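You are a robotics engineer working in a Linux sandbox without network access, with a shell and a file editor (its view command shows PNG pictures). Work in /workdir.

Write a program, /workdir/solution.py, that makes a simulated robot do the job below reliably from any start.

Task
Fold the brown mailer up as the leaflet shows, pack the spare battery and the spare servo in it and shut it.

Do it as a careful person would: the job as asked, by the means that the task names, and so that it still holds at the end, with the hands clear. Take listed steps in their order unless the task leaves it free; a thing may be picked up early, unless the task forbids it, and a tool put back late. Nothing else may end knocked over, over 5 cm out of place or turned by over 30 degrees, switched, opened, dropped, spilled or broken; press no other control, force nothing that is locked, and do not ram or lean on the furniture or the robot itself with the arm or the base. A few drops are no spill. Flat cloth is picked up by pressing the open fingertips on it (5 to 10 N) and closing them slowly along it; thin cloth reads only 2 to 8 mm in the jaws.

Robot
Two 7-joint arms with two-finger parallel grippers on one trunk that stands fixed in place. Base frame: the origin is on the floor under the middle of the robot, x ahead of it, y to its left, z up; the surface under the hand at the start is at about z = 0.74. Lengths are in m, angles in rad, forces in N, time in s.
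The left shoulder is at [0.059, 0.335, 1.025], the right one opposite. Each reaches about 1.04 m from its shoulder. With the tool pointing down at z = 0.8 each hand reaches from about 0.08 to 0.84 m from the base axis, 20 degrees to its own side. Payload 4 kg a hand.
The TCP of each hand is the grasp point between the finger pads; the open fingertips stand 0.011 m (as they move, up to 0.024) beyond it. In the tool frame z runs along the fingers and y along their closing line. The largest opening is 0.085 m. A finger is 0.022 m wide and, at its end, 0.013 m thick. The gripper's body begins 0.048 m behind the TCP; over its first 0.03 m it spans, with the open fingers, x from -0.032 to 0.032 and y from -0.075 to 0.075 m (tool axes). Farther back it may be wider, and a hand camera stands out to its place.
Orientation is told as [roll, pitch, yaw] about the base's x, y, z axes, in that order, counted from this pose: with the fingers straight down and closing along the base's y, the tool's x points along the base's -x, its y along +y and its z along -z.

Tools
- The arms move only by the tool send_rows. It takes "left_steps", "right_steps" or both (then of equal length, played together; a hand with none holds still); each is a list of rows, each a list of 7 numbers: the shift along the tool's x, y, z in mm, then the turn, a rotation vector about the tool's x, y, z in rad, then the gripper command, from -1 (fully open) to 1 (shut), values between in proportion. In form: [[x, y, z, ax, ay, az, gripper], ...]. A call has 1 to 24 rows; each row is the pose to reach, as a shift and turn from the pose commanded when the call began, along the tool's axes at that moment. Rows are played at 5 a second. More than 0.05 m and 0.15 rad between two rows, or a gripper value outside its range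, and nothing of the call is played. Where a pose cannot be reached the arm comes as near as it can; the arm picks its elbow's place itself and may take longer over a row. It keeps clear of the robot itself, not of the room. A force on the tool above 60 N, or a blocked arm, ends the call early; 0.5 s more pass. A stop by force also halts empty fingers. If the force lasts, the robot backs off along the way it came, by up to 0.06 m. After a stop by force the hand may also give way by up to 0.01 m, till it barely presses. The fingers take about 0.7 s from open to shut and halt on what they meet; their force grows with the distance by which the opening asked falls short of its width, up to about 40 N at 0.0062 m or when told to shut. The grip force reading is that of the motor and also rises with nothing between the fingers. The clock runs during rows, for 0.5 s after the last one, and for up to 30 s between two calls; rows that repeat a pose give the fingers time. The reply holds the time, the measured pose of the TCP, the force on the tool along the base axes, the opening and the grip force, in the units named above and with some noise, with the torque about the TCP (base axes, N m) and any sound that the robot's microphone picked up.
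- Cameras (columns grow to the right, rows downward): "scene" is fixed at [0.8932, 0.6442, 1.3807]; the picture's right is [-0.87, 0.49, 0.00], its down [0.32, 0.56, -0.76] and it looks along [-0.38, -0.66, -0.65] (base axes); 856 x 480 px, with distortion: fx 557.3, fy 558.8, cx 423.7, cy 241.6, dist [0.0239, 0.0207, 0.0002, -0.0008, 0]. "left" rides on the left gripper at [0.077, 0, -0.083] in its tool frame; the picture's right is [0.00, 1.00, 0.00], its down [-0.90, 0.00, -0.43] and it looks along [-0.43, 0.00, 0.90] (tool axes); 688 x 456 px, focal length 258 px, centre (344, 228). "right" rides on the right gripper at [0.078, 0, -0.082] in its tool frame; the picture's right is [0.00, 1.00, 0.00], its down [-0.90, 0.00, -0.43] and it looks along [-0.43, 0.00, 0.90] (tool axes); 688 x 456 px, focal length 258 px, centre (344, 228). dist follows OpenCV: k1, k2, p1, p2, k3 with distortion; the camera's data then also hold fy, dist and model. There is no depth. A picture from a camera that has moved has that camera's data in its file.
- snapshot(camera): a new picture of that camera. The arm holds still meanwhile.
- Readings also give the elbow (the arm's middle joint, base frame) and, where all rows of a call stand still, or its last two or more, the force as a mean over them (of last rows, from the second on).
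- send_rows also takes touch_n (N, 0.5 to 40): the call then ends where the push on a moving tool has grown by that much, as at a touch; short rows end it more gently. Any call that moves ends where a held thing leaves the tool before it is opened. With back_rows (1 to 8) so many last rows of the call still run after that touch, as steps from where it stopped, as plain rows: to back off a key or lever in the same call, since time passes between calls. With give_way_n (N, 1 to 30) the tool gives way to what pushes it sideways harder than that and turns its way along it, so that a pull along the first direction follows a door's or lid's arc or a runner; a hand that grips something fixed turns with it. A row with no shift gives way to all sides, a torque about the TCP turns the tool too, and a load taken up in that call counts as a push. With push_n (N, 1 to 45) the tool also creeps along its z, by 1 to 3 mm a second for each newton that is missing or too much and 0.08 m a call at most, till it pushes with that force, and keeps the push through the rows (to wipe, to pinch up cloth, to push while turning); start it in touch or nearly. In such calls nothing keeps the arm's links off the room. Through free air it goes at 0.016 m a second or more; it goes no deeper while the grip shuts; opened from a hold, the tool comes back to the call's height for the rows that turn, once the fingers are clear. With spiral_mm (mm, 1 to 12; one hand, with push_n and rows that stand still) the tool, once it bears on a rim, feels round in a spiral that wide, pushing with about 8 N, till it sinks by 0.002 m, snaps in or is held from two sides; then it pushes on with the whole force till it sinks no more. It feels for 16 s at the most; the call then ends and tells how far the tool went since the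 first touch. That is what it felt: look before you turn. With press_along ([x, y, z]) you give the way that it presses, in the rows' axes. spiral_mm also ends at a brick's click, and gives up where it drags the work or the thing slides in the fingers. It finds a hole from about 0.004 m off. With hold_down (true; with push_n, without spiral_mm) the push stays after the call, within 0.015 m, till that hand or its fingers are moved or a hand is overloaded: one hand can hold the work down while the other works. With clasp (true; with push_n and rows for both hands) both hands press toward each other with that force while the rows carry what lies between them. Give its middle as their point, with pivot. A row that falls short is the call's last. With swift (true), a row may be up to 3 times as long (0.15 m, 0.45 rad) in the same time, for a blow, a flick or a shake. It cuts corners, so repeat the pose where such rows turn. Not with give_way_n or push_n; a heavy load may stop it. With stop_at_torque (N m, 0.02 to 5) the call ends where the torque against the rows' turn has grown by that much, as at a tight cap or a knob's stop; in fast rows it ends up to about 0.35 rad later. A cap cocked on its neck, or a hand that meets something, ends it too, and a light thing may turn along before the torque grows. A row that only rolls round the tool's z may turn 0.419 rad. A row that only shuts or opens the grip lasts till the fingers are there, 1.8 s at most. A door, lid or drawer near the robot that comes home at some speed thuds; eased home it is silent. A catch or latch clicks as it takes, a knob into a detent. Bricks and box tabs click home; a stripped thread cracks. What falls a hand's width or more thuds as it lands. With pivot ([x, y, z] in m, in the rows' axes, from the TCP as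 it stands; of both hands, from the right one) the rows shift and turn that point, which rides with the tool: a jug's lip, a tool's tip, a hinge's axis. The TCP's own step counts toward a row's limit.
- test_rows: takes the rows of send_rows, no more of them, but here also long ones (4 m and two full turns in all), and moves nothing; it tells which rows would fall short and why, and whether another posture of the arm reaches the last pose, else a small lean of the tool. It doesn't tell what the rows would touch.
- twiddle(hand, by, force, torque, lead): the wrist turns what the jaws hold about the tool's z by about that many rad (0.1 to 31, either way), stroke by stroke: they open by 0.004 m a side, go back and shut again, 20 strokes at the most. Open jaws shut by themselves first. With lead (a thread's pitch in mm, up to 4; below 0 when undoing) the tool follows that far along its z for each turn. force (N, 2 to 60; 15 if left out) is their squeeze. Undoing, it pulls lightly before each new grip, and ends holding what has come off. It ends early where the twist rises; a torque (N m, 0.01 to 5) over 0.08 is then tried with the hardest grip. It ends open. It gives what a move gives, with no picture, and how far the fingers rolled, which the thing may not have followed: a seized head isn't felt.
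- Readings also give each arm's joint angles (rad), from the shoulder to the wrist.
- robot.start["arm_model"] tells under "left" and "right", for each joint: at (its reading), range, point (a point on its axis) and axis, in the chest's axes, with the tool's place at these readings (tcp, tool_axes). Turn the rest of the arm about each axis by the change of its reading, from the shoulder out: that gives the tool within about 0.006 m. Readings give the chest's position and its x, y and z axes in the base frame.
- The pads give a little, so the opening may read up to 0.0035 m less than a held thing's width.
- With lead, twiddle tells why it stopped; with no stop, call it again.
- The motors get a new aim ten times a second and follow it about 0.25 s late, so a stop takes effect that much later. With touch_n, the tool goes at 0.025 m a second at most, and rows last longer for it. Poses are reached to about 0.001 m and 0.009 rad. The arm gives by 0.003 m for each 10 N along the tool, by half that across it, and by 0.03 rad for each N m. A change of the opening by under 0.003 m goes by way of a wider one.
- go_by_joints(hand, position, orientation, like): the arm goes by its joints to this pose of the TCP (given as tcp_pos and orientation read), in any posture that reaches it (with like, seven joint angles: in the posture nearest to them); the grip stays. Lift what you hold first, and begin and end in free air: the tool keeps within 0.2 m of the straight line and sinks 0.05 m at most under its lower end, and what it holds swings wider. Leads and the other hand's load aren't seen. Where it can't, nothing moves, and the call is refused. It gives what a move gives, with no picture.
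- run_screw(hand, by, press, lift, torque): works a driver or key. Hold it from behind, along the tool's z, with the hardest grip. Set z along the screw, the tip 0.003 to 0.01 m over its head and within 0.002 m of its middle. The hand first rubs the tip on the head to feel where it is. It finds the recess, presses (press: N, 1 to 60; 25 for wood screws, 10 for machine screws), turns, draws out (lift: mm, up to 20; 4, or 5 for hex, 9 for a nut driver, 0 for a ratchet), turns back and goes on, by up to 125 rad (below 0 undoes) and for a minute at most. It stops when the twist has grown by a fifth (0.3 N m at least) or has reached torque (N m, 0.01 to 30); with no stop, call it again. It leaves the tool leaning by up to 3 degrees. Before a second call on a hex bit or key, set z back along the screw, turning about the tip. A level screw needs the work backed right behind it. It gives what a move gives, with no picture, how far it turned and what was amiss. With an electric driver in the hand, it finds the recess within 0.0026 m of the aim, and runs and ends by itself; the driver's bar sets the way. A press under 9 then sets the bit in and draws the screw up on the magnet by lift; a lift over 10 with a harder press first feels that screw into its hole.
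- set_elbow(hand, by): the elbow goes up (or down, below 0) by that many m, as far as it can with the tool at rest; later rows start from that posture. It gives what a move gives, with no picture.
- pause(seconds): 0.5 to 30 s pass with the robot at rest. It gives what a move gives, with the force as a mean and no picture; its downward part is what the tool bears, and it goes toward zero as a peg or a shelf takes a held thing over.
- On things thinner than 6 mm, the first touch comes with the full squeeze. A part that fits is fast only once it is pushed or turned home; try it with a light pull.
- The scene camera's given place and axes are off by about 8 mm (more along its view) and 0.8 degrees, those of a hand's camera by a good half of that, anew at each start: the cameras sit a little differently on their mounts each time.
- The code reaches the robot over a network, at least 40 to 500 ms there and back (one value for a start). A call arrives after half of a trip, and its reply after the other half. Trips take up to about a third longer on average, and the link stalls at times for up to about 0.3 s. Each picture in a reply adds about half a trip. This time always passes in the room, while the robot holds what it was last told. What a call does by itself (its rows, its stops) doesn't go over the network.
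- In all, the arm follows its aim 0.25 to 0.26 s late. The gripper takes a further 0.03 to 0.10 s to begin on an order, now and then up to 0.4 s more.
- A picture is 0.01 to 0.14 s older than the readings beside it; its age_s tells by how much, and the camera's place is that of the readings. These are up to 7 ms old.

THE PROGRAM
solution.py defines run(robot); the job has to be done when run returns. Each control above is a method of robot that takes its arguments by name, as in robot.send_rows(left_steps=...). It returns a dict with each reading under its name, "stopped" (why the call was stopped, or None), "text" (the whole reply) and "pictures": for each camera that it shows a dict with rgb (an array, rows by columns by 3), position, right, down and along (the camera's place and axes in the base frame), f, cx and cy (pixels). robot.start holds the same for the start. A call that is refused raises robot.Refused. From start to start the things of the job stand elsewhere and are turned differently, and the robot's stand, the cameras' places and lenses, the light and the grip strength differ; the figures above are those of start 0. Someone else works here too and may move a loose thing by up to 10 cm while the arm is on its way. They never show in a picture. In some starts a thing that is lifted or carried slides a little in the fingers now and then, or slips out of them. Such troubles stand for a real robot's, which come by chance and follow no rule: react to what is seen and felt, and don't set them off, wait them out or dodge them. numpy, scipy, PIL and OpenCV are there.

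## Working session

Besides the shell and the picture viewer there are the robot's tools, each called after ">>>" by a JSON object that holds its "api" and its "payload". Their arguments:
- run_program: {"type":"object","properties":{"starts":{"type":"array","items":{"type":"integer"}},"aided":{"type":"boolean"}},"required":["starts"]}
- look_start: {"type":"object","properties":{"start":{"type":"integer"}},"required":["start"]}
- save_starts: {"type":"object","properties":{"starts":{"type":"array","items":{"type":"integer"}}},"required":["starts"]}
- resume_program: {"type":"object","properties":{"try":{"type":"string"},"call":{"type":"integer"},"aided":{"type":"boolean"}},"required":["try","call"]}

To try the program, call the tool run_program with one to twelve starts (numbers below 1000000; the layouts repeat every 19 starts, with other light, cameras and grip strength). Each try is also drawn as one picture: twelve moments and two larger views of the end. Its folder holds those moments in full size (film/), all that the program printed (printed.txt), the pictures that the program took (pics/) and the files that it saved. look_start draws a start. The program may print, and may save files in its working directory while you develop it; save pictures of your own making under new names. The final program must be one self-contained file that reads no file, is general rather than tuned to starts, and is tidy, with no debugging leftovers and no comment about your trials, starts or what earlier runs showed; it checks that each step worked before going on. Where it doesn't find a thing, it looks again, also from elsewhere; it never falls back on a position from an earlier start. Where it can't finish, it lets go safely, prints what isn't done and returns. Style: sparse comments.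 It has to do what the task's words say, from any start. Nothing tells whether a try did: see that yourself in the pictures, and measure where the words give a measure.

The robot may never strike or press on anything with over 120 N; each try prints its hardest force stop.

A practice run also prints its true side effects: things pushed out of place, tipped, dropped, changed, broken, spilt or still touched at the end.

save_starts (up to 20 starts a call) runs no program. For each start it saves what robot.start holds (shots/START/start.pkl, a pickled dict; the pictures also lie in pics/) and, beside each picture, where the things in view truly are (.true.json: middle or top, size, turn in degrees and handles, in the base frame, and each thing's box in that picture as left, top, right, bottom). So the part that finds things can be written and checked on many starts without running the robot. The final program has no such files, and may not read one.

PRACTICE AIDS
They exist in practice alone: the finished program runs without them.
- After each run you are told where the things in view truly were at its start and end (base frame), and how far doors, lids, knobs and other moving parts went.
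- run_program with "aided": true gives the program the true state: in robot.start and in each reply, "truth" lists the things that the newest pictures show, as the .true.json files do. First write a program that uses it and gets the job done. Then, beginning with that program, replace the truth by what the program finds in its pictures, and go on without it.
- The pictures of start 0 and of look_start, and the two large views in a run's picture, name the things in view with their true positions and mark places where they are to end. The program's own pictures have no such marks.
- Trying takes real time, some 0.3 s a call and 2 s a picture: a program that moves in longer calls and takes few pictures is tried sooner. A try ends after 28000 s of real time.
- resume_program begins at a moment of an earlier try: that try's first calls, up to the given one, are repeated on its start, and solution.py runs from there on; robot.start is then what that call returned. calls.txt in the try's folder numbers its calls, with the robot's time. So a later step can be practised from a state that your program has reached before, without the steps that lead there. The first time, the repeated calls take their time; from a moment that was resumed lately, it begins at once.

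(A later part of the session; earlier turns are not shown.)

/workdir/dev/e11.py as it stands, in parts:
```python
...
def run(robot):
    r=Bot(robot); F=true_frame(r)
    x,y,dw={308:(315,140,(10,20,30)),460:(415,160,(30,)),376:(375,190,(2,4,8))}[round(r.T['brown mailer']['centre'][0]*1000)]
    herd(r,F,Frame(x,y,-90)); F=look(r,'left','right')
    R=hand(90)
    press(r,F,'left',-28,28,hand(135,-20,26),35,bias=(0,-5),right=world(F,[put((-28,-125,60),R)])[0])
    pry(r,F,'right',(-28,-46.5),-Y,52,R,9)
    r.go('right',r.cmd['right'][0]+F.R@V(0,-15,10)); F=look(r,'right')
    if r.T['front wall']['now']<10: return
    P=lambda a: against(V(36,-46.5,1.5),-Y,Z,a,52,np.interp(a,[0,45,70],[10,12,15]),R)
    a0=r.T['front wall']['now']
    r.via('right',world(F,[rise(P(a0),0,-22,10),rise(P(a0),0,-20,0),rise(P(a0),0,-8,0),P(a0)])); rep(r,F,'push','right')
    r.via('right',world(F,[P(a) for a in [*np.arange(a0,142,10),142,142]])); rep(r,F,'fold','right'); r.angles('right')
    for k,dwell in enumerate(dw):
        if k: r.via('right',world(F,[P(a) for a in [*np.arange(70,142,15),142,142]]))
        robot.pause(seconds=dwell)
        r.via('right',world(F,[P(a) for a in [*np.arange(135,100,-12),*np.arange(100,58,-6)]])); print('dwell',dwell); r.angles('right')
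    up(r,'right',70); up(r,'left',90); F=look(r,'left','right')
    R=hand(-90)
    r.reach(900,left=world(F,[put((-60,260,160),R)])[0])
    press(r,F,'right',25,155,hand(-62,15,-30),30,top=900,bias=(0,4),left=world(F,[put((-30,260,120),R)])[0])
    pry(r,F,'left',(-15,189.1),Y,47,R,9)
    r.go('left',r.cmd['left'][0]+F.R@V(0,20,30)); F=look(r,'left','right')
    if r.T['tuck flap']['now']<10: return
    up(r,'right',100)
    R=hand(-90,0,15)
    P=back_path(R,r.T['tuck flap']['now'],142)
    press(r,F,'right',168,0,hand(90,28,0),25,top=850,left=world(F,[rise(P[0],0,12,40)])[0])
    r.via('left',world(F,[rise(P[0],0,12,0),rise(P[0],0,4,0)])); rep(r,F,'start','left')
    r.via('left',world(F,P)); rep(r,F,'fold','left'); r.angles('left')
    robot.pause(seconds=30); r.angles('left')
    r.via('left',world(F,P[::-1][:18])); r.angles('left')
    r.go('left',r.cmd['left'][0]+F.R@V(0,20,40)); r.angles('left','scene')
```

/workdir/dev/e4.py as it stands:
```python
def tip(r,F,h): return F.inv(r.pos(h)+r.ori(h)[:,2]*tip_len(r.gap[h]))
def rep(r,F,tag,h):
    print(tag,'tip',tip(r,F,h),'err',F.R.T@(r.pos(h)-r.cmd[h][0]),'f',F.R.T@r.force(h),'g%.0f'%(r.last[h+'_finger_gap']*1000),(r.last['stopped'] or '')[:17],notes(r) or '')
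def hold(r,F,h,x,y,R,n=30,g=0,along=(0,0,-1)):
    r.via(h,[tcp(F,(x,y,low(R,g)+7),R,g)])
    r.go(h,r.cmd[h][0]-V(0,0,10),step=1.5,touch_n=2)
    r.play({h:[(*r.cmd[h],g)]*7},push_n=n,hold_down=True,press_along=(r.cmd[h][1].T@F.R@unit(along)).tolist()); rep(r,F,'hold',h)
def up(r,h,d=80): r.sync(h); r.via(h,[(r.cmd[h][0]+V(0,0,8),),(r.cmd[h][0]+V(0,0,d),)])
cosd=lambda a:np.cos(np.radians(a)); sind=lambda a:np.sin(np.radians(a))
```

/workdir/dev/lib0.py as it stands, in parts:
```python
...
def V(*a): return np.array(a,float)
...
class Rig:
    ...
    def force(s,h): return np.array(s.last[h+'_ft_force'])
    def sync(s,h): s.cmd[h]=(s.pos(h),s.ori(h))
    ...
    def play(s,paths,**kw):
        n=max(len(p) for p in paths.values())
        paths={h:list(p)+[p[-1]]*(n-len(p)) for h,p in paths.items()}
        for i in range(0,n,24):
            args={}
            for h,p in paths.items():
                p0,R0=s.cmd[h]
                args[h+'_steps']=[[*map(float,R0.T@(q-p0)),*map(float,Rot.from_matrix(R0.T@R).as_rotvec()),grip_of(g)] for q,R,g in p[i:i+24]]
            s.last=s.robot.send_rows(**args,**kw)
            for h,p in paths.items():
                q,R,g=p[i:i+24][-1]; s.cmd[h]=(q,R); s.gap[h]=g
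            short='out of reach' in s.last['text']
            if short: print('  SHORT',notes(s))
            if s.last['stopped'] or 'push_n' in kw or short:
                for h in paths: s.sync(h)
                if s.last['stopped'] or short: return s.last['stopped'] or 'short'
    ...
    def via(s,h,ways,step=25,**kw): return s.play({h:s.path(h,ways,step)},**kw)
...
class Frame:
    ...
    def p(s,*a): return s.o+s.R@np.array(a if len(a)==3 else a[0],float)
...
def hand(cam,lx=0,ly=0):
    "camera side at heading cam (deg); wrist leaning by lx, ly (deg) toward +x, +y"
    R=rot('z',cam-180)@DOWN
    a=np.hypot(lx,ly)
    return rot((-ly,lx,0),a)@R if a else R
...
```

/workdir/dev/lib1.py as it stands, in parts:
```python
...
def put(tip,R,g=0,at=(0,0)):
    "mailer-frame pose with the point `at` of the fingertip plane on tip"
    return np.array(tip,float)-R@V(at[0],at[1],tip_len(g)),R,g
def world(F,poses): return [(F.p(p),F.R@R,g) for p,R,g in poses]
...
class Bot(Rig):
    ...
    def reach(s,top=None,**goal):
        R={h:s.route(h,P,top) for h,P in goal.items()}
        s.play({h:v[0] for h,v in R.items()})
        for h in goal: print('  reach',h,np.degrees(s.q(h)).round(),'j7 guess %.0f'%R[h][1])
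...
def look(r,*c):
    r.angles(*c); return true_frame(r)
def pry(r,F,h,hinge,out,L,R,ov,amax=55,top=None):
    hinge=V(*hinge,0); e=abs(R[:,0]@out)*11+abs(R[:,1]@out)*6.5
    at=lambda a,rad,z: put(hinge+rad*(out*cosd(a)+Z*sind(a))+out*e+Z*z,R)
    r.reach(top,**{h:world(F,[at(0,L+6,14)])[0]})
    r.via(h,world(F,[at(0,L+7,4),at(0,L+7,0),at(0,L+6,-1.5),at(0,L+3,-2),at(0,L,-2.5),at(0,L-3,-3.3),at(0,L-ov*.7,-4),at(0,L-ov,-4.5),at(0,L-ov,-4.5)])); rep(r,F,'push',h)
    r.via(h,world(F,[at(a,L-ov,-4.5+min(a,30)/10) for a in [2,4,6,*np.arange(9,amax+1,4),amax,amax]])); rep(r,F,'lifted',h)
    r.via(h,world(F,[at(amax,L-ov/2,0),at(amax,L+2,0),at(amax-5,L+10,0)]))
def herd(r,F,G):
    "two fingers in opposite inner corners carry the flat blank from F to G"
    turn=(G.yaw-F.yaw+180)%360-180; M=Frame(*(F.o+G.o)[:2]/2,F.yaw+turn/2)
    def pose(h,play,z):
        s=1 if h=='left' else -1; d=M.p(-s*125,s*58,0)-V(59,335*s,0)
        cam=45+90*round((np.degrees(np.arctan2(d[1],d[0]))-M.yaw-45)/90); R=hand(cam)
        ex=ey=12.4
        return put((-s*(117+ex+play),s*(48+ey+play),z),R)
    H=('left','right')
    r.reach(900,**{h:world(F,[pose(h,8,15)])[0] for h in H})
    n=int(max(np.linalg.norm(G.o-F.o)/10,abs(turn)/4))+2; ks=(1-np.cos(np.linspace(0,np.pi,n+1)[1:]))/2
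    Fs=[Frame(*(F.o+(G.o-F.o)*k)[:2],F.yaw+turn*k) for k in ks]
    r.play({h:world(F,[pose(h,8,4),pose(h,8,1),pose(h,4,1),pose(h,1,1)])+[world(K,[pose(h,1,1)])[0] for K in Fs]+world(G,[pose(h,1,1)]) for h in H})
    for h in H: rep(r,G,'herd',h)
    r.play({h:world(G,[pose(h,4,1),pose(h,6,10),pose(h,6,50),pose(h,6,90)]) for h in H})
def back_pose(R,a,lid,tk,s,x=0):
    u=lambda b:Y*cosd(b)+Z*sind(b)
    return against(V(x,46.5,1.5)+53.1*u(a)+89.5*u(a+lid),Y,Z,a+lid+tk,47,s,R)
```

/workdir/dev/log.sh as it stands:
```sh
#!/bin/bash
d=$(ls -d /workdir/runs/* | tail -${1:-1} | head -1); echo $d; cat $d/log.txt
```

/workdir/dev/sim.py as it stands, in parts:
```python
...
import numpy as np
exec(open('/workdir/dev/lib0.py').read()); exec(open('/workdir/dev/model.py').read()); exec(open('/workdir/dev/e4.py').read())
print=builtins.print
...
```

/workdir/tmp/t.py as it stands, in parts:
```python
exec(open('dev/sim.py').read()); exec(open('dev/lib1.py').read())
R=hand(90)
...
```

View /workdir/runs/024_start7/film.png

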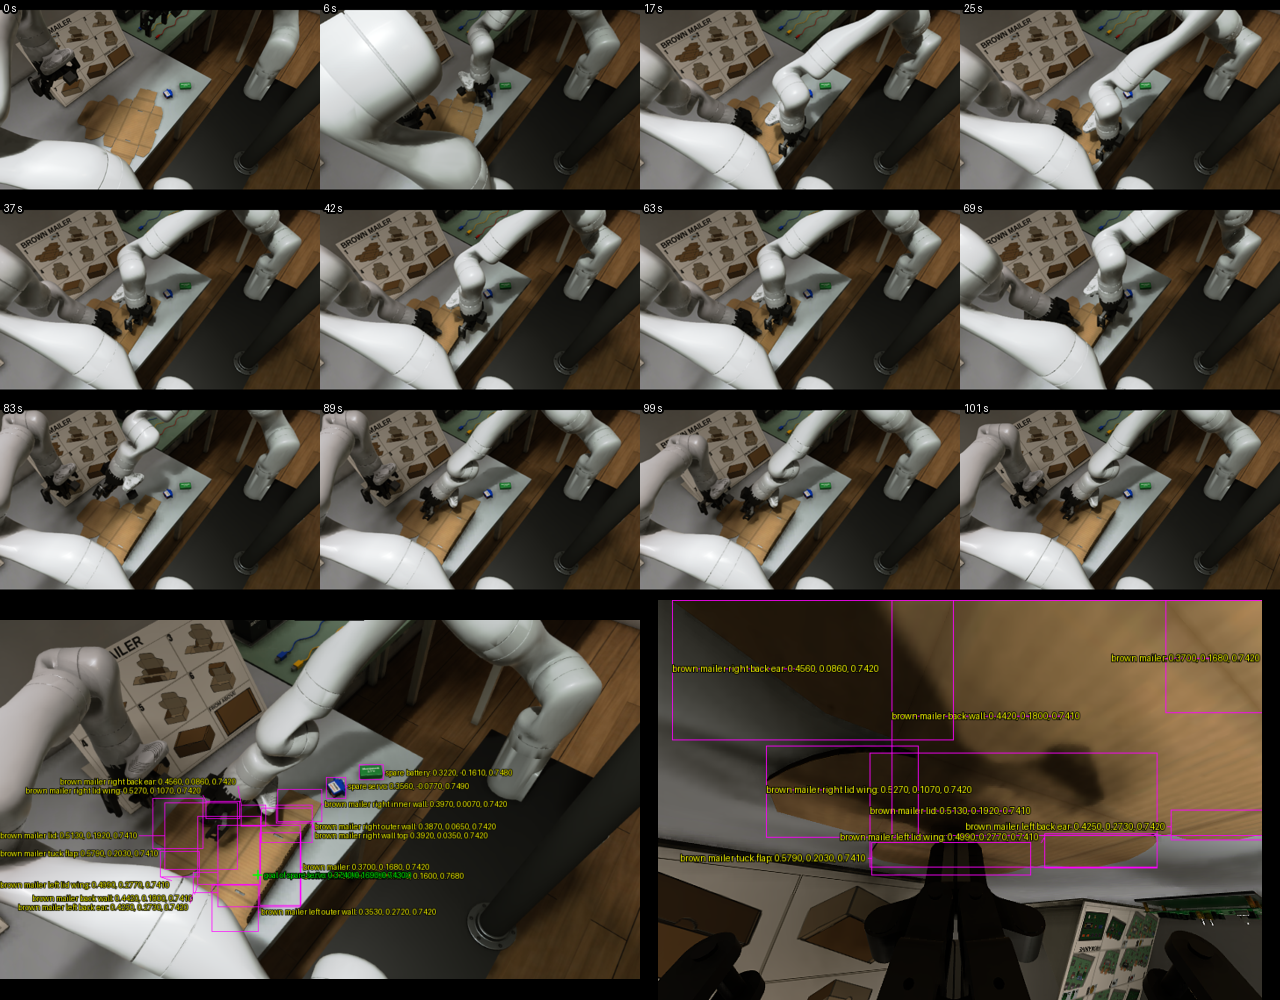

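```bash
cd /workdir
python - <<'E'
s=open('dev/lib0.py').read()
s=s.replace("            for h,p in paths.items():\n                q,R,g=p[i:i+24][-1]","            open('replies.txt','a').write('--- %s %s\\n%s\\n'%(list(paths),kw,s.last['text']))\n            for h,p in paths.items():\n                q,R,g=p[i:i+24][-1]")
open('dev/lib0.py','w').write(s)
s=open('dev/lib1.py').read()
a=s.index("def pry("); b=s.index("def herd(")
s=s[:a]+'''def pry(r,F,h,hinge,out,L,R,ov,amax=55,top=None):
    hinge=V(*hinge,0); e=abs(R[:,0]@out)*11+abs(R[:,1]@out)*6.5
    at=lambda a,rad,z: put(hinge+rad*(out*cosd(a)+Z*sind(a))+out*e+Z*z,R)
    r.reach(top,**{h:world(F,[at(0,L+5,14)])[0]})
    r.via(h,world(F,[at(0,L+5,4),at(0,L+5,.5)]))
    r.play({h:world(F,[at(0,L+d,.5) for d in [5,5,*np.arange(4,-ov-.1,-1),-ov,-ov]])},push_n=6,press_along=(r.cmd[h][1].T@-Z).tolist()); rep(r,F,'push',h)
    r.play({h:[(*r.cmd[h],0)]*2}); rep(r,F,'still',h)
    p0=at(0,L-ov,0)[0]; p,Q=r.cmd[h]
    r.via(h,[(p+F.R@(at(a,L-ov,min(a,30)/10)[0]-p0),Q) for a in [2,4,6,*np.arange(9,amax+1,4),amax,amax]]); rep(r,F,'lifted',h)
    r.via(h,world(F,[at(amax,L-ov/2,0),at(amax,L+2,0),at(amax-5,L+10,0)]))
'''+s[b:]
s=s.replace("np.linalg.norm(G.o-F.o)/10,abs(turn)/4","np.linalg.norm(G.o-F.o)/6,abs(turn)/2.5")
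s=s.replace("pose(h,8,1),pose(h,4,1),pose(h,1,1)","pose(h,8,-1),pose(h,4,-1),pose(h,1,-1)").replace("world(K,[pose(h,1,1)])","world(K,[pose(h,1,-1)])").replace("world(G,[pose(h,1,1)])","world(G,[pose(h,1,-1)])")
open('dev/lib1.py','w').write(s)
s=open('dev/e11.py').read()
s=s.replace("(10,20,30)","(10,)").replace("(30,)","(10,)").replace("(2,4,8)","(10,)").replace("seconds=30","seconds=12")
open('dev/e11.py','w').write(s)
E
cat dev/lib0.py dev/e4.py dev/lib1.py dev/e11.py > solution.py
```

```text
(no output)
```

>>> {"api": "run_program", "payload": {"starts": [16,7], "aided": true}}

```text
start 16: the program ran to its end; ended at 99 s after 44 calls; force stops 0; side effects: mailer lid is still touched; picture: runs/025_start16/film.png
truly, at the start (base frame, m): brown mailer middle [0.46, 0.121, 0.741], turned -97.0 degrees; spare battery middle [0.61, -0.096, 0.748], turned -108.0 degrees; brown mailer inside top [0.464, 0.121, 0.743], turned -97.0 degrees; spare servo middle [0.468, -0.167, 0.749], turned -28.0 degrees; brown mailer right inner wall middle [0.438, -0.041, 0.741], turned to -0.0 degrees (shut 90.0, open 0.0); brown mailer left wall top middle [0.477, 0.255, 0.741], turned to -0.0 degrees (shut 90.0, open 0.0); brown mailer left outer wall middle [0.473, 0.226, 0.741], turned to -0.0 degrees (shut 90.0, open 0.0); brown mailer left inner wall middle [0.481, 0.284, 0.741], turned to -0.0 degrees (shut 90.0, open 0.0); brown mailer left back ear middle [0.543, 0.206, 0.741], turned to 0.0 degrees (shut 90.0, open 0.0); brown mailer right wall top middle [0.442, -0.012, 0.741], turned to -0.0 degrees (shut 90.0, open 0.0); brown mailer left front ear middle [0.401, 0.225, 0.741], turned to -0.0 degrees (shut 90.0, open 0.0); brown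 mailer right back ear middle [0.518, 0.018, 0.741], turned to 0.0 degrees (shut 90.0, open 0.0); brown mailer right outer wall middle [0.446, 0.017, 0.741], turned to -0.0 degrees (shut 90.0, open 0.0); brown mailer right lid wing middle [0.592, 0.017, 0.741], turned to 0.0 degrees (shut 90.0, open 0.0); brown mailer left lid wing middle [0.614, 0.188, 0.741], turned to 0.0 degrees (shut 90.0, open 0.0); brown mailer back wall middle [0.532, 0.112, 0.741], turned to -0.0 degrees (shut 90.0, open 0.0)
truly, at the end (base frame, m): brown mailer middle [0.423, 0.158, 0.742], turned -91.0 degrees; spare battery middle [0.61, -0.096, 0.748], turned -108.0 degrees; brown mailer inside top [0.427, 0.158, 0.743], turned -91.0 degrees; brown mailer lid middle [0.568, 0.156, 0.741], turned to 0.1 degrees (shut 90.0, open 0.0); brown mailer right lid wing middle [0.566, 0.07, 0.742], turned to 0.5 degrees (shut 90.0, open 0.0); brown mailer tuck flap middle [0.635, 0.154, 0.741], turned to 0.1 degrees (shut 90.0, open 0.0); brown mailer back wall middle [0.497, 0.157, 0.741], turned to 0.0 degrees (shut 90.0, open 0.0); brown mailer right back ear middle [0.493, 0.062, 0.742], turned to 0.3 degrees (shut 90.0, open 0.0); mailer leaflet middle [0.792, 0.117, 0.873], turned -93.0 degrees; brown mailer left lid wing middle [0.569, 0.241, 0.742], turned to 0.1 degrees (shut 90.0, open 0.0); brown mailer left back ear middle [0.497, 0.252, 0.742], turned to 0.1 degrees (shut 90.0, open 0.0); brown mailer right outer wall middle [0.422, 0.053, 0.742], turned to 0.1 degrees (shut 90.0, open 0.0); brown mailer right wall top middle [0.421, 0.023, 0.742], turned to 0.0 degrees (shut 90.0, open 0.0); brown mailer front wall middle [0.375, 0.159, 0.768], turned to 85.8 degrees (shut 90.0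, open 0.0); brown mailer right inner wall middle [0.42, -0.006, 0.742], turned to -0.0 degrees (shut 90.0, open 0.0); brown mailer left outer wall middle [0.425, 0.263, 0.742], turned to 0.1 degrees (shut 90.0, open 0.0)
truly, parts that move: brown mailer right inner wall turns from 90 (shut) to 0 (open) degrees: -0 at the start, -0 to -0 on the way, -0 at the end; brown mailer left wall top turns from 90 (shut) to 0 (open) degrees: -0 at the start, -0.1 to -0 on the way, -0 at the end; brown mailer left outer wall turns from 90 (shut) to 0 (open) degrees: -0 at the start, -0 to 0.1 on the way, 0.1 at the end; brown mailer left inner wall turns from 90 (shut) to 0 (open) degrees: -0 at the start, -0 to 0.2 on the way, 0 at the end; brown mailer left back ear turns from 90 (shut) to 0 (open) degrees: 0 at the start, 0 to 0.1 on the way, 0.1 at the end; brown mailer right wall top turns from 90 (shut) to 0 (open) degrees: -0 at the start, -0 to -0 on the way, 0 at the end; brown mailer left front ear turns from 90 (shut) to 0 (open) degrees: -0 at the start, -23.1 to -0 on the way, -9.9 at the end; brown mailer right back ear turns from 90 (shut) to 0 (open) degrees: 0 at the start, 0 to 0.3 on the way, 0.3 at the end

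start 7: the program ran to its end; ended at 94 s after 44 calls; force stops 0; side effects: mailer lid is still touched; picture: runs/025_start7/film.png
truly, at the start (base frame, m): brown mailer middle [0.376, 0.136, 0.741], turned -69.0 degrees; spare battery middle [0.322, -0.161, 0.748], turned -138.0 degrees; brown mailer inside top [0.379, 0.137, 0.743], turned -69.0 degrees; spare servo middle [0.356, -0.077, 0.749], turned 158.0 degrees; brown mailer left lid wing middle [0.481, 0.267, 0.741], turned to 0.0 degrees (shut 90.0, open 0.0); brown mailer tuck flap middle [0.574, 0.21, 0.741], turned to -0.0 degrees (shut 90.0, open 0.0); brown mailer lid middle [0.511, 0.187, 0.741], turned to -0.0 degrees (shut 90.0, open 0.0); brown mailer left back ear middle [0.409, 0.25, 0.741], turned to 0.0 degrees (shut 90.0, open 0.0); brown mailer back wall middle [0.444, 0.161, 0.741], turned to -0.0 degrees (shut 90.0, open 0.0); brown mailer right lid wing middle [0.541, 0.106, 0.741], turned to 0.0 degrees (shut 90.0, open 0.0); brown mailer right inner wall middle [0.433, -0.018, 0.741], turned to -0.0 degrees (shut 90.0, open 0.0); brown mailer right wall top middle [0.423, 0.009, 0.741], turned to -0.0 degrees (shut 90.0, open 0.0); brown mailer left outer wall middle [0.339, 0.234, 0.741], turned to -0.0 degrees (shut 90.0, open 0.0); brown mailer left wall top middle [0.328, 0.262, 0.741], turned to -0.0 degrees (shut 90.0, open 0.0); brown mailer right back ear middle [0.476, 0.072, 0.741], turned to 0.0 degrees (shut 90.0, open 0.0); brown mailer right outer wall middle [0.413, 0.037, 0.741], turned to -0.0 degrees (shut 90.0, open 0.0)
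truly, at the end (base frame, m): brown mailer middle [0.373, 0.186, 0.742], turned -86.0 degrees; spare battery middle [0.322, -0.161, 0.748], turned -138.0 degrees; brown mailer inside top [0.377, 0.186, 0.743], turned -86.0 degrees; spare servo middle [0.356, -0.077, 0.749], turned 158.0 degrees; brown mailer lid middle [0.517, 0.195, 0.741], turned to 0.1 degrees (shut 90.0, open 0.0); brown mailer right lid wing middle [0.523, 0.109, 0.742], turned to 0.5 degrees (shut 90.0, open 0.0); brown mailer tuck flap middle [0.585, 0.199, 0.741], turned to 0.1 degrees (shut 90.0, open 0.0); brown mailer back wall middle [0.446, 0.19, 0.741], turned to -0.0 degrees (shut 90.0, open 0.0); brown mailer right back ear middle [0.45, 0.096, 0.742], turned to 0.3 degrees (shut 90.0, open 0.0); brown mailer left lid wing middle [0.512, 0.281, 0.741], turned to 0.1 degrees (shut 90.0, open 0.0); brown mailer left back ear middle [0.438, 0.285, 0.742], turned to 0.1 degrees (shut 90.0, open 0.0); brown mailer right outer wall middle [0.38, 0.081, 0.742], turned to 0.1 degrees (shut 90.0, open 0.0); brown mailer right wall top middle [0.382, 0.051, 0.742], turned to -0.0 degrees (shut 90.0, open 0.0); brown mailer front wall middle [0.325, 0.182, 0.768], turned to 85.6 degrees (shut 90.0, open 0.0); brown mailer right inner wall middle [0.383, 0.022, 0.742], turned to -0.0 degrees (shut 90.0, open 0.0); brown mailer left outer wall middle [0.366, 0.29, 0.742], turned to 0.0 degrees (shut 90.0, open 0.0)
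truly, parts that move: brown mailer left lid wing turns from 90 (shut) to 0 (open) degrees: 0 at the start, 0 to 0.1 on the way, 0.1 at the end; brown mailer tuck flap turns from 90 (shut) to 0 (open) degrees: -0 at the start, -0.2 to 0.1 on the way, 0.1 at the end; brown mailer lid turns from 90 (shut) to 0 (open) degrees: -0 at the start, -0 to 0.1 on the way, 0.1 at the end; brown mailer left back ear turns from 90 (shut) to 0 (open) degrees: 0 at the start, -0.1 to 0.1 on the way, 0.1 at the end; brown mailer back wall turns from 90 (shut) to 0 (open) degrees: -0 at the start, -0.1 to 0.1 on the way, -0 at the end; brown mailer right lid wing turns from 90 (shut) to 0 (open) degrees: 0 at the start, 0 to 0.5 on the way, 0.5 at the end; brown mailer right inner wall turns from 90 (shut) to 0 (open) degrees: -0 at the start, -0 to -0 on the way, -0 at the end; brown mailer right wall top turns from 90 (shut) to 0 (open) degrees: -0 at the start, -0 to -0 on the way, -0 at the end
```

```bash
cd /workdir; for k in 2 1; do dev/log.sh $k | grep -v reach; done
```

```text
/workdir/runs/025_start16
herd tip [-128.3   63.2    2.6] err [2.  1.7 3.6] f [3.  2.5 7.8] g0  
herd tip [130.3 -59.6   2.1] err [-0.   1.6  3.1] f [1.8 1.3 6.5] g0  
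  t=13 [0.425, 0.156, 0.742] -92.0 0 
hold tip [-27.6  28.5   8.1] err [0. 0. 0.] f [-2.2 -5.4 33.8] g0  
bias tip [-27.6  28.4   8.1] err [0. 0. 0.] f [ 1.5  4.8 33. ] g0  
push tip [ -29.  -110.5    0. ] err [0. 0. 0.] f [ 2.5 -9.8  6.4] g0  
still tip [ -29.  -110.5    0. ] err [0. 0. 0.] f [  1.8 -10.4   5.9] g0  
lifted tip [-29.  -93.4  39.6] err [-0.1 -1.1  1.4] f [  1.8 -13.3   8.5] g0  
  t=37 [0.425, 0.156, 0.741] -92.0 0 FW=29
push tip [  39.3 -102.8   13.2] err [ 3.2  0.8 -1.1] f [  3.  -11.4   6.6] g0  
fold tip [ 38.5 -21.1  30.1] err [ 2.4  1.4 -0.7] f [  1.4 -10.8   5.5] g0  
  t=43 [0.426, 0.156, 0.741] -92.0 0 FW=143 LFE=-18 RFE=-18
dwell 10
  t=57 [0.426, 0.156, 0.741] -91.0 0 FW=86 LFE=-10 RFE=-10
  t=61 [0.422, 0.157, 0.742] -91.0 0 FW=86 LFE=-10 RFE=-10
hold tip [ 22.6 157.    8.4] err [0. 0. 0.] f [ 8.1 -7.6 30.7] g0  
bias tip [ 22.6 157.    8.5] err [0. 0. 0.] f [-1.9 -1.1 28.2] g0  
push tip [-16.1 232.7   2.8] err [0. 0. 0.] f [-0.3  2.1  5.4] g0  
still tip [-16.1 232.4   2.8] err [ 0.  -0.3  0. ] f [-0.8  3.2  5.6] g0  
lifted tip [-16.3 213.4  33.7] err [-0.1 -2.9 -3.2] f [ 0.  -0.4 -0.7] g0  
  t=99 [0.423, 0.158, 0.742] -91.0 0 FW=86
/workdir/runs/025_start7
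herd tip [-129.4   60.7    0.5] err [ 0.9 -0.8  1.5] f [ 1.7 -0.6  5.8] g0  
herd tip [129.7 -60.    2.5] err [-0.7  1.3  3.5] f [2.7 2.8 8.6] g0  
  t=12 [0.375, 0.184, 0.742] -87.0 0 
hold tip [-27.7  27.    8.1] err [0. 0. 0.] f [-3.1 -4.1 37. ] g0  
bias tip [-27.8  27.    8. ] err [0. 0. 0.] f [ 3.3  5.6 33.9] g0  
push tip [ -29.8 -110.5   -0.2] err [0. 0. 0.] f [  2.1 -11.8   6.4] g0  
still tip [ -29.8 -110.5   -0.2] err [0. 0. 0.] f [  3.4 -11.2   6.4] g0  
lifted tip [-29.4 -94.   39.1] err [ 0.4 -1.8  1.1] f [  3.4 -13.3   8. ] g0  
  t=35 [0.375, 0.184, 0.741] -87.0 0 FW=24
push tip [  36.7 -106.     7.7] err [ 0.6 -0.3 -2.3] f [  1.6 -10.8   4. ] g0  
fold tip [ 37.9 -21.2  30.6] err [ 1.8  1.3 -0.2] f [  2.  -10.3   5.7] g0  
  t=41 [0.375, 0.184, 0.741] -87.0 0 FW=143 LFE=-16 RFE=-16
dwell 10
  t=55 [0.375, 0.184, 0.741] -87.0 0 FW=86 LFE=-10 RFE=-10
  t=58 [0.372, 0.185, 0.742] -86.0 0 FW=86 LFE=-10 RFE=-10
hold tip [ 24.5 156.5   8.4] err [0. 0. 0.] f [ 6.7 -6.9 28.9] g0  
bias tip [ 24.5 156.4   8.5] err [0. 0. 0.] f [ 0.6 -1.7 27.3] g0  
push tip [-15.9 233.    2.7] err [0. 0. 0.] f [-0.8  3.1  4.1] g0  
still tip [-15.9 232.7   2.6] err [-0.  -0.3 -0.1] f [-1.1  3.3  4.5] g0  
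lifted tip [-16.7 214.6  33.8] err [-0.7 -2.1 -3. ] f [ 0.3 -0.   0.6] g0  
  t=94 [0.373, 0.186, 0.742] -86.0 0 FW=86
```

```bash
cd /workdir; cat runs/025_start16/calls.txt | tail -14; grep -n -- '^---' runs/025_start16/replies.txt | tail -12 | cut -c1-150; grep -v '^left_\|^right_\|^chest\|^clock\|^---' runs/025_start16/replies.txt | cut -c1-220 | sort | uniq -c | sort -rn | head -20
cat > dev/e12.py <<'E'
def run(robot):
    r=Bot(robot); r.gap['left']=0; F=look(r,'left')
    for R,nm,e in ((hand(-90),'xface',11),(hand(-135),'45',12.4),(hand(180),'back',9)):
        for z in (-1,-4):
            r.reach(770,left=world(F,[put((-15,236+e+4,14),R)])[0])
            r.via('left',world(F,[put((-15,236+e+4,4),R),put((-15,236+e+4,z),R)]))
            for d in (3,1,0,-1,-2,-3,-5,-7,-10):
                r.via('left',world(F,[put((-15,236+e+d,z),R)])); rep(r,F,'%s z%d d%d'%(nm,z,d),'left')
            r.via('left',world(F,[put((-15,236+e+4,z),R),put((-15,236+e+4,14),R)]))
E
cat dev/lib0.py dev/e4.py dev/lib1.py dev/e12.py > solution.py
```

```text
31 75.0 s send_rows
32 77.5 s send_rows
33 78.7 s send_rows
34 81.1 s send_rows
35 82.6 s send_rows
36 84.4 s send_rows
37 85.5 s send_rows
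38 89.9 s send_rows
39 91.0 s send_rows
40 95.2 s send_rows
41 96.7 s send_rows
42 98.6 s send_rows
43 98.9 s snapshot
44 99.2 s snapshot
489:--- ['right', 'left'] {}
511:--- ['right', 'left'] {}
533:--- ['right'] {}
554:--- ['right'] {'push_n': 30, 'hold_down': True, 'press_along': [0.55236057202268, 0.013836532417192845, 0.8334904611604419]}
578:--- ['right'] {'push_n': 30, 'hold_down': True, 'press_along': [0.5695842938384343, 0.013150365691370791, 0.8218277192299827]}
602:--- ['left'] {}
624:--- ['left'] {}
646:--- ['left'] {'push_n': 6, 'press_along': [0.0, 0.0, 1.0]}
670:--- ['left'] {}
694:--- ['left'] {}
716:--- ['left'] {}
738:--- ['left'] {}
      6 left joints allow a turn about the tool's z of: [0.698, -6.283]
      4 right joints allow a turn about the tool's z of: [2.443, -4.887]
      3 right joints allow a turn about the tool's z of: [3.84, -4.189]
      3 right joints allow a turn about the tool's z of: [2.793, -4.887]
      3 right joints allow a turn about the tool's z of: [2.618, -4.887]
      3 left joints allow a turn about the tool's z of: [0.524, -6.283]
      2 left joints allow a turn about the tool's z of: [4.887, -1.571]
      2 left joints allow a turn about the tool's z of: [3.142, -4.538]
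      1 right joints allow a turn about the tool's z of: [6.283, -1.571]
      1 right joints allow a turn about the tool's z of: [6.283, -1.396]
      1 right joints allow a turn about the tool's z of: [5.934, -1.745]
      1 right joints allow a turn about the tool's z of: [4.538, -1.745]
      1 right joints allow a turn about the tool's z of: [4.538, -1.571]
      1 right joints allow a turn about the tool's z of: [4.014, -4.189]
      1 right joints allow a turn about the tool's z of: [2.793, -4.712]
      1 right joints allow a turn about the tool's z of: [2.443, -4.712]
      1 left joints allow a turn about the tool's z of: [4.887, -2.793]
      1 left joints allow a turn about the tool's z of: [4.887, -1.396]
      1 left joints allow a turn about the tool's z of: [4.712, -1.396]
      1 left joints allow a turn about the tool's z of: [3.491, -4.712]
```

>>> {"api": "resume_program", "payload": {"try": "025_start16", "call": 35, "aided": true}}

```text
start 16: the program ran to its end; ended at 167 s after 74 calls; force stops 0; side effects: mailer lid is still touched; picture: runs/026_start16/film.png
truly, at the start (base frame, m): brown mailer middle [0.46, 0.121, 0.741], turned -97.0 degrees; spare battery middle [0.61, -0.096, 0.748], turned -108.0 degrees; brown mailer inside top [0.464, 0.121, 0.743], turned -97.0 degrees; spare servo middle [0.468, -0.167, 0.749], turned -28.0 degrees; brown mailer right inner wall middle [0.438, -0.041, 0.741], turned to -0.0 degrees (shut 90.0, open 0.0); brown mailer left wall top middle [0.477, 0.255, 0.741], turned to -0.0 degrees (shut 90.0, open 0.0); brown mailer left outer wall middle [0.473, 0.226, 0.741], turned to -0.0 degrees (shut 90.0, open 0.0); brown mailer left inner wall middle [0.481,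 0.284, 0.741], turned to -0.0 degrees (shut 90.0, open 0.0); brown mailer left back ear middle [0.543, 0.206, 0.741], turned to 0.0 degrees (shut 90.0, open 0.0); brown mailer right wall top middle [0.442, -0.012, 0.741], turned to -0.0 degrees (shut 90.0, open 0.0); brown mailer left front ear middle [0.401, 0.225, 0.741], turned to -0.0 degrees (shut 90.0, open 0.0); brown mailer right back ear middle [0.518, 0.018, 0.741], turned to 0.0 degrees (shut 90.0, open 0.0); brown mailer right outer wall middle [0.446, 0.017, 0.741], turned to -0.0 degrees (shut 90.0, open 0.0); brown mailer right lid wing middle [0.592, 0.017, 0.741], turned to 0.0 degrees (shut 90.0, open 0.0); brown mailer left lid wing middle [0.614, 0.188, 0.741], turned to 0.0 degrees (shut 90.0, open 0.0); brown mailer back wall middle [0.532, 0.112, 0.741], turned to -0.0 degrees (shut 90.0, open 0.0)
truly, at the end (base frame, m): brown mailer middle [0.421, 0.153, 0.742], turned -89.0 degrees; spare battery middle [0.61, -0.096, 0.748], turned -108.0 degrees; brown mailer inside top [0.425, 0.153, 0.743], turned -89.0 degrees; spare servo middle [0.468, -0.167, 0.749], turned -28.0 degrees; brown mailer lid middle [0.565, 0.154, 0.741], turned to 0.1 degrees (shut 90.0, open 0.0); brown mailer tuck flap middle [0.633, 0.155, 0.741], turned to 0.1 degrees (shut 90.0, open 0.0); brown mailer right lid wing middle [0.566, 0.068, 0.742], turned to 0.5 degrees (shut 90.0, open 0.0); brown mailer back wall middle [0.494, 0.153, 0.741], turned to -0.1 degrees (shut 90.0, open 0.0); brown mailer right back ear middle [0.493, 0.059, 0.742], turned to 0.3 degrees (shut 90.0, open 0.0); brown mailer left lid wing middle [0.564, 0.24, 0.742], turned to 0.1 degrees (shut 90.0, open 0.0); mailer leaflet middle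 [0.792, 0.117, 0.873], turned -93.0 degrees; brown mailer left back ear middle [0.491, 0.248, 0.742], turned to 0.1 degrees (shut 90.0, open 0.0); brown mailer right outer wall middle [0.422, 0.048, 0.742], turned to 0.1 degrees (shut 90.0, open 0.0); brown mailer right wall top middle [0.422, 0.018, 0.742], turned to -0.0 degrees (shut 90.0, open 0.0); brown mailer front wall middle [0.372, 0.152, 0.768], turned to 85.4 degrees (shut 90.0, open 0.0); brown mailer left outer wall middle [0.42, 0.258, 0.742], turned to 0.0 degrees (shut 90.0, open 0.0)
truly, parts that move: brown mailer right inner wall turns from 90 (shut) to 0 (open) degrees: -0 at the start, -0 to -0 on the way, -0 at the end; brown mailer left wall top turns from 90 (shut) to 0 (open) degrees: -0 at the start, -0.1 to -0 on the way, -0.1 at the end; brown mailer left outer wall turns from 90 (shut) to 0 (open) degrees: -0 at the start, -0 to 0.1 on the way, 0 at the end; brown mailer left inner wall turns from 90 (shut) to 0 (open) degrees: -0 at the start, -0 to 0.2 on the way, 0.1 at the end; brown mailer left back ear turns from 90 (shut) to 0 (open) degrees: 0 at the start, 0 to 0.1 on the way, 0.1 at the end; brown mailer right wall top turns from 90 (shut) to 0 (open) degrees: -0 at the start, -0 to -0 on the way, -0 at the end; brown mailer left front ear turns from 90 (shut) to 0 (open) degrees: -0 at the start, -21.8 to -0 on the way, -9.3 at the end; brown mailer right back ear turns from 90 (shut) to 0 (open) degrees: 0 at the start, 0 to 0.3 on the way, 0.3 at the end
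```

```bash
cd /workdir; dev/log.sh | grep -v reach | cut -c1-100
```

```text
/workdir/runs/026_start16
  t=82 [0.423, 0.156, 0.742] -91.0 0 FW=86
xface z-1 d3 tip [-14.2 250.5  -0.3] err [0.7 0.5 0.7] f [0.3 1.6 0.6] g0  
xface z-1 d1 tip [-14.4 248.8  -0.1] err [0.5 0.8 0.9] f [0.7 1.6 2.4] g0  
xface z-1 d0 tip [-13.7 247.1  -0.2] err [1.2 0.2 0.8] f [0.2 0.2 2.1] g0  
xface z-1 d-1 tip [-14.5 247.1  -0.1] err [0.4 1.1 0.9] f [0.7 0.8 0.6] g0  
xface z-1 d-2 tip [-14.5 247.1  -0.1] err [0.3 2.  0.9] f [1.4 3.1 0.8] g0  
xface z-1 d-3 tip [-14.5 247.    0. ] err [0.3 2.9 1. ] f [2.5 5.3 0.3] g0  
xface z-1 d-5 tip [-15.  246.7   0.5] err [-0.2  4.5  1.5] f [2.  7.5 0.3] g0  
xface z-1 d-7 tip [-16.  245.5   0.4] err [-1.2  5.2  1.4] f [1.4 9.9 0. ] g0  
xface z-1 d-10 tip [-16.6 244.6   1. ] err [-1.8  7.3  2. ] f [-0.  11.   0.3] g0  
xface z-4 d3 tip [-14.7 253.4   0.1] err [0.1 3.3 4.1] f [0.8 1.3 5.3] g0  
xface z-4 d1 tip [-14.7 252.2   0. ] err [0.2 4.1 4. ] f [-1.   1.8  4.6] g0  
xface z-4 d0 tip [-14.8 251.1   0.1] err [0.1 4.  4.1] f [0.4 2.6 3.7] g0  
xface z-4 d-1 tip [-14.8 250.2  -0.1] err [0.1 4.1 3.9] f [0.2 2.4 4.9] g0  
xface z-4 d-2 tip [-14.8 249.9  -0.1] err [0.1 4.8 3.9] f [0.1 3.5 4.6] g0  
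xface z-4 d-3 tip [-14.8 247.4   0. ] err [0.1 3.3 4. ] f [0.4 3.  3.9] g0  
xface z-4 d-5 tip [-14.7 246.2  -0.1] err [0.2 4.1 3.9] f [-0.3  2.5  4. ] g0  
xface z-4 d-7 tip [-14.4 244.7  -0.1] err [0.4 4.5 3.9] f [0.7 3.4 5.2] g0  
xface z-4 d-10 tip [-14.5 244.6   0. ] err [0.3 7.2 4. ] f [0.1 9.2 4.6] g0  
45 z-1 d3 tip [-15.1 253.8   0. ] err [-0.3  2.5  1. ] f [-0.9  1.3  3.6] g0  
45 z-1 d1 tip [-14.8 251.   -0.2] err [0.1 1.7 0.8] f [0.4 1.3 1.9] g0  
45 z-1 d0 tip [-14.5 250.1  -0.1] err [0.4 1.7 0.9] f [-0.6  1.5  1.9] g0  
45 z-1 d-1 tip [-14.6 249.6   0. ] err [0.3 2.2 1. ] f [0.7 2.1 3. ] g0  
45 z-1 d-2 tip [-14.7 248.9  -0.1] err [0.2 2.5 0.9] f [0.2 1.7 2.8] g0  
45 z-1 d-3 tip [-14.7 248.1   0.4] err [0.2 2.7 1.4] f [-0.2  2.   4.2] g0  
45 z-1 d-5 tip [-14.8 247.1   1.7] err [0.1 3.7 2.7] f [0.5 2.2 5.4] g0  
45 z-1 d-7 tip [-14.4 246.    1.9] err [0.5 4.5 2.9] f [-0.6  3.8  4.6] g0  
45 z-1 d-10 tip [-14.6 243.    2.4] err [0.2 4.5 3.4] f [-0.   4.2  5.7] g0  
45 z-4 d3 tip [-15.3 253.5  -0.2] err [-0.4  2.1  3.8] f [-0.5 -2.2  7.6] g0  
45 z-4 d1 tip [-15.2 253.5  -0.1] err [-0.4  4.   3.9] f [0.3 0.2 7.1] g0  
45 z-4 d0 tip [-15.2 253.5  -0.1] err [-0.4  4.9  3.9] f [-0.2  2.3  6.8] g0  
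45 z-4 d-1 tip [-14.9 252.8  -0.1] err [-0.   5.2  3.9] f [0.3 4.8 6.3] g0  
45 z-4 d-2 tip [-14.9 250.9  -0.2] err [-0.   4.4  3.8] f [-1.6  2.6  6. ] g0  
45 z-4 d-3 tip [-14.9 249.4  -0.3] err [-0.   3.9  3.7] f [0.7 3.9 6.5] g0  
45 z-4 d-5 tip [-15.  247.8  -0.1] err [-0.1  4.3  3.9] f [0.3 4.6 5.7] g0  
45 z-4 d-7 tip [-15.  247.2   1.4] err [-0.1  5.6  5.4] f [-0.5  3.7  8.8] g0  
45 z-4 d-10 tip [-15.  244.    2.2] err [-0.2  5.4  6.2] f [-0.3  4.4  8. ] g0  
back z-1 d3 tip [-14.9 250.3  -0.1] err [0.1 2.3 0.9] f [-1.7  0.3  3.9] g0  
back z-1 d1 tip [-15.  248.5  -0.1] err [-0.   2.5  0.9] f [-0.5  1.   2.2] g0  
back z-1 d0 tip [-15.3 247.9  -0.1] err [-0.3  2.9  0.9] f [-0.2  2.1  3.5] g0  
back z-1 d-1 tip [-15.  246.3   0. ] err [0.  2.3 1. ] f [0.1 1.1 3.4] g0  
back z-1 d-2 tip [-14.8 244.7  -0.1] err [0.1 1.7 0.9] f [0.3 1.8 3.1] g0  
back z-1 d-3 tip [-14.9 244.3   0.4] err [0.  2.3 1.4] f [0.8 2.3 3.1] g0  
back z-1 d-5 tip [-14.9 243.7   0.7] err [0.  3.6 1.7] f [-0.5  2.4  4.7] g0  
back z-1 d-7 tip [-15.2 242.2   2. ] err [-0.2  4.1  3. ] f [-0.2  3.9  4.6] g0  
back z-1 d-10 tip [-15.  239.    2.2] err [-0.1  3.9  3.2] f [-1.3  3.3  4.5] g0  
back z-4 d3 tip [-16.  251.6  -0.2] err [-1.   3.6  3.8] f [-1.7 -0.2  7.9] g0  
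back z-4 d1 tip [-16.  251.5  -0.1] err [-1.   5.4  3.9] f [-0.4  3.3  5.4] g0  
back z-4 d0 tip [-15.8 250.5  -0.2] err [-0.8  5.4  3.8] f [-0.4  3.3  5. ] g0  
back z-4 d-1 tip [-15.9 249.2  -0.1] err [-0.9  5.1  3.9] f [-0.1  3.3  4.6] g0  
back z-4 d-2 tip [-15.8 248.6  -0.2] err [-0.8  5.5  3.8] f [-1.5  2.8  5.7] g0  
back z-4 d-3 tip [-15.6 247.6  -0.1] err [-0.7  5.5  3.9] f [-0.3  3.3  4.9] g0  
back z-4 d-5 tip [-15.3 245.7  -0.1] err [-0.4  5.6  3.9] f [-1.   2.6  5.2] g0  
back z-4 d-7 tip [-15.4 243.2   0.8] err [-0.5  5.1  4.8] f [-0.4  3.5  6. ] g0  
back z-4 d-10 tip [-15.4 241.4   1.8] err [-0.5  6.2  5.8] f [-0.   4.6  7.3] g0  
```

```bash
cd /workdir
python - <<'E'
s=open('dev/lib1.py').read()
a=s.index("def pry("); b=s.index("def back_pose(")
s=s[:a]+'''def lift(r,*hs,d=60):
    P={}
    for h in hs:
        p,R=r.cmd[h]; p=p+r.force(h)*V(.8,.8,0)*(np.linalg.norm(r.force(h))>3); g=r.gap[h]
        P[h]=[(p+Z*z,R,g) for z in [3,9,16,*np.linspace(16,d+12,int(d//40)+2)[1:]]]
    r.play(P)
    for h in hs: r.sync(h)
def pry(r,F,h,hinge,out,L,R,ov,amax=55,top=None):
    hinge=V(*hinge,0); e=11
    at=lambda a,rad,z: put(hinge+rad*(out*cosd(a)+Z*sind(a))+out*e+Z*z,R)
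    r.reach(top,**{h:world(F,[at(0,L+5,14)])[0]})
    r.via(h,world(F,[at(0,L+5,4),at(0,L+5,.5),at(0,L+2,0),at(0,L,-1),at(0,L-3,-2),at(0,L-ov*.7,-3),at(0,L-ov,-3.5),at(0,L-ov,-3.5)])); rep(r,F,'push',h)
    r.via(h,world(F,[at(a,L-ov,-3.5+min(a,30)/10) for a in [2,4,6,*np.arange(9,amax+1,4),amax,amax]])); rep(r,F,'lifted',h)
    r.via(h,world(F,[at(amax,L-ov/2,0),at(amax,L+2,0),at(amax-5,L+10,0)]))
def herd(r,F,G,at=(117,68),top=900):
    "two fingers clasp opposite edges and carry the flat blank from F to G"
    turn=(G.yaw-F.yaw+180)%360-180; M=Frame(*(F.o+G.o)[:2]/2,F.yaw+turn/2)
    def pose(h,play,z):
        s=1 if h=='left' else -1; d=M.p(-s*at[0],at[1],0)-V(59,335*s,0)
        cam=180*round((np.degrees(np.arctan2(d[1],d[0]))-M.yaw)/180)
        return put((-s*(at[0]+11+play),at[1],z),hand(cam))
    H=('left','right')
    r.reach(top,**{h:world(F,[pose(h,7,15)])[0] for h in H})
    n=int(max(np.linalg.norm(G.o-F.o)/8,abs(turn)/3))+2; ks=(1-np.cos(np.linspace(0,np.pi,n+1)[1:]))/2
    Fs=[Frame(*(F.o+(G.o-F.o)*k)[:2],F.yaw+turn*k) for k in ks]
    r.play({h:world(F,[pose(h,7,4),pose(h,7,.3),pose(h,3,.3),pose(h,0,.3),pose(h,-2,.3),pose(h,-2,.3)])+[world(K,[pose(h,-2,.3)])[0] for K in Fs]+world(G,[pose(h,-2,.3)]) for h in H})
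    for h in H: rep(r,G,'herd',h)
    r.play({h:world(G,[pose(h,0,.3),pose(h,4,1),pose(h,6,10),pose(h,6,50),pose(h,6,90)]) for h in H})
'''+s[b:]
open('dev/lib1.py','w').write(s)
s=open('dev/e11.py').read()
s=s.replace("up(r,'right',70); up(r,'left',90);","lift(r,'left','right',d=70);").replace("up(r,'right',100)","lift(r,'right',d=100)")
s=s.replace("[*np.arange(a0,142,10),142,142]","[*np.arange(a0,156,10),156,156]")
s+='''    lift(r,'right',d=50)
    r.reach(1000,left=world(F,[put((-210,0,120),hand(180))])[0])
    F=look(r,'left','right','scene')
    herd(r,F,Frame(430,y-20,-90),(189,24),860); F=look(r,'left','right','scene')
'''
open('dev/e11.py','w').write(s)
E
cat dev/lib0.py dev/e4.py dev/lib1.py dev/e11.py > solution.py
```

```text
(no output)
```

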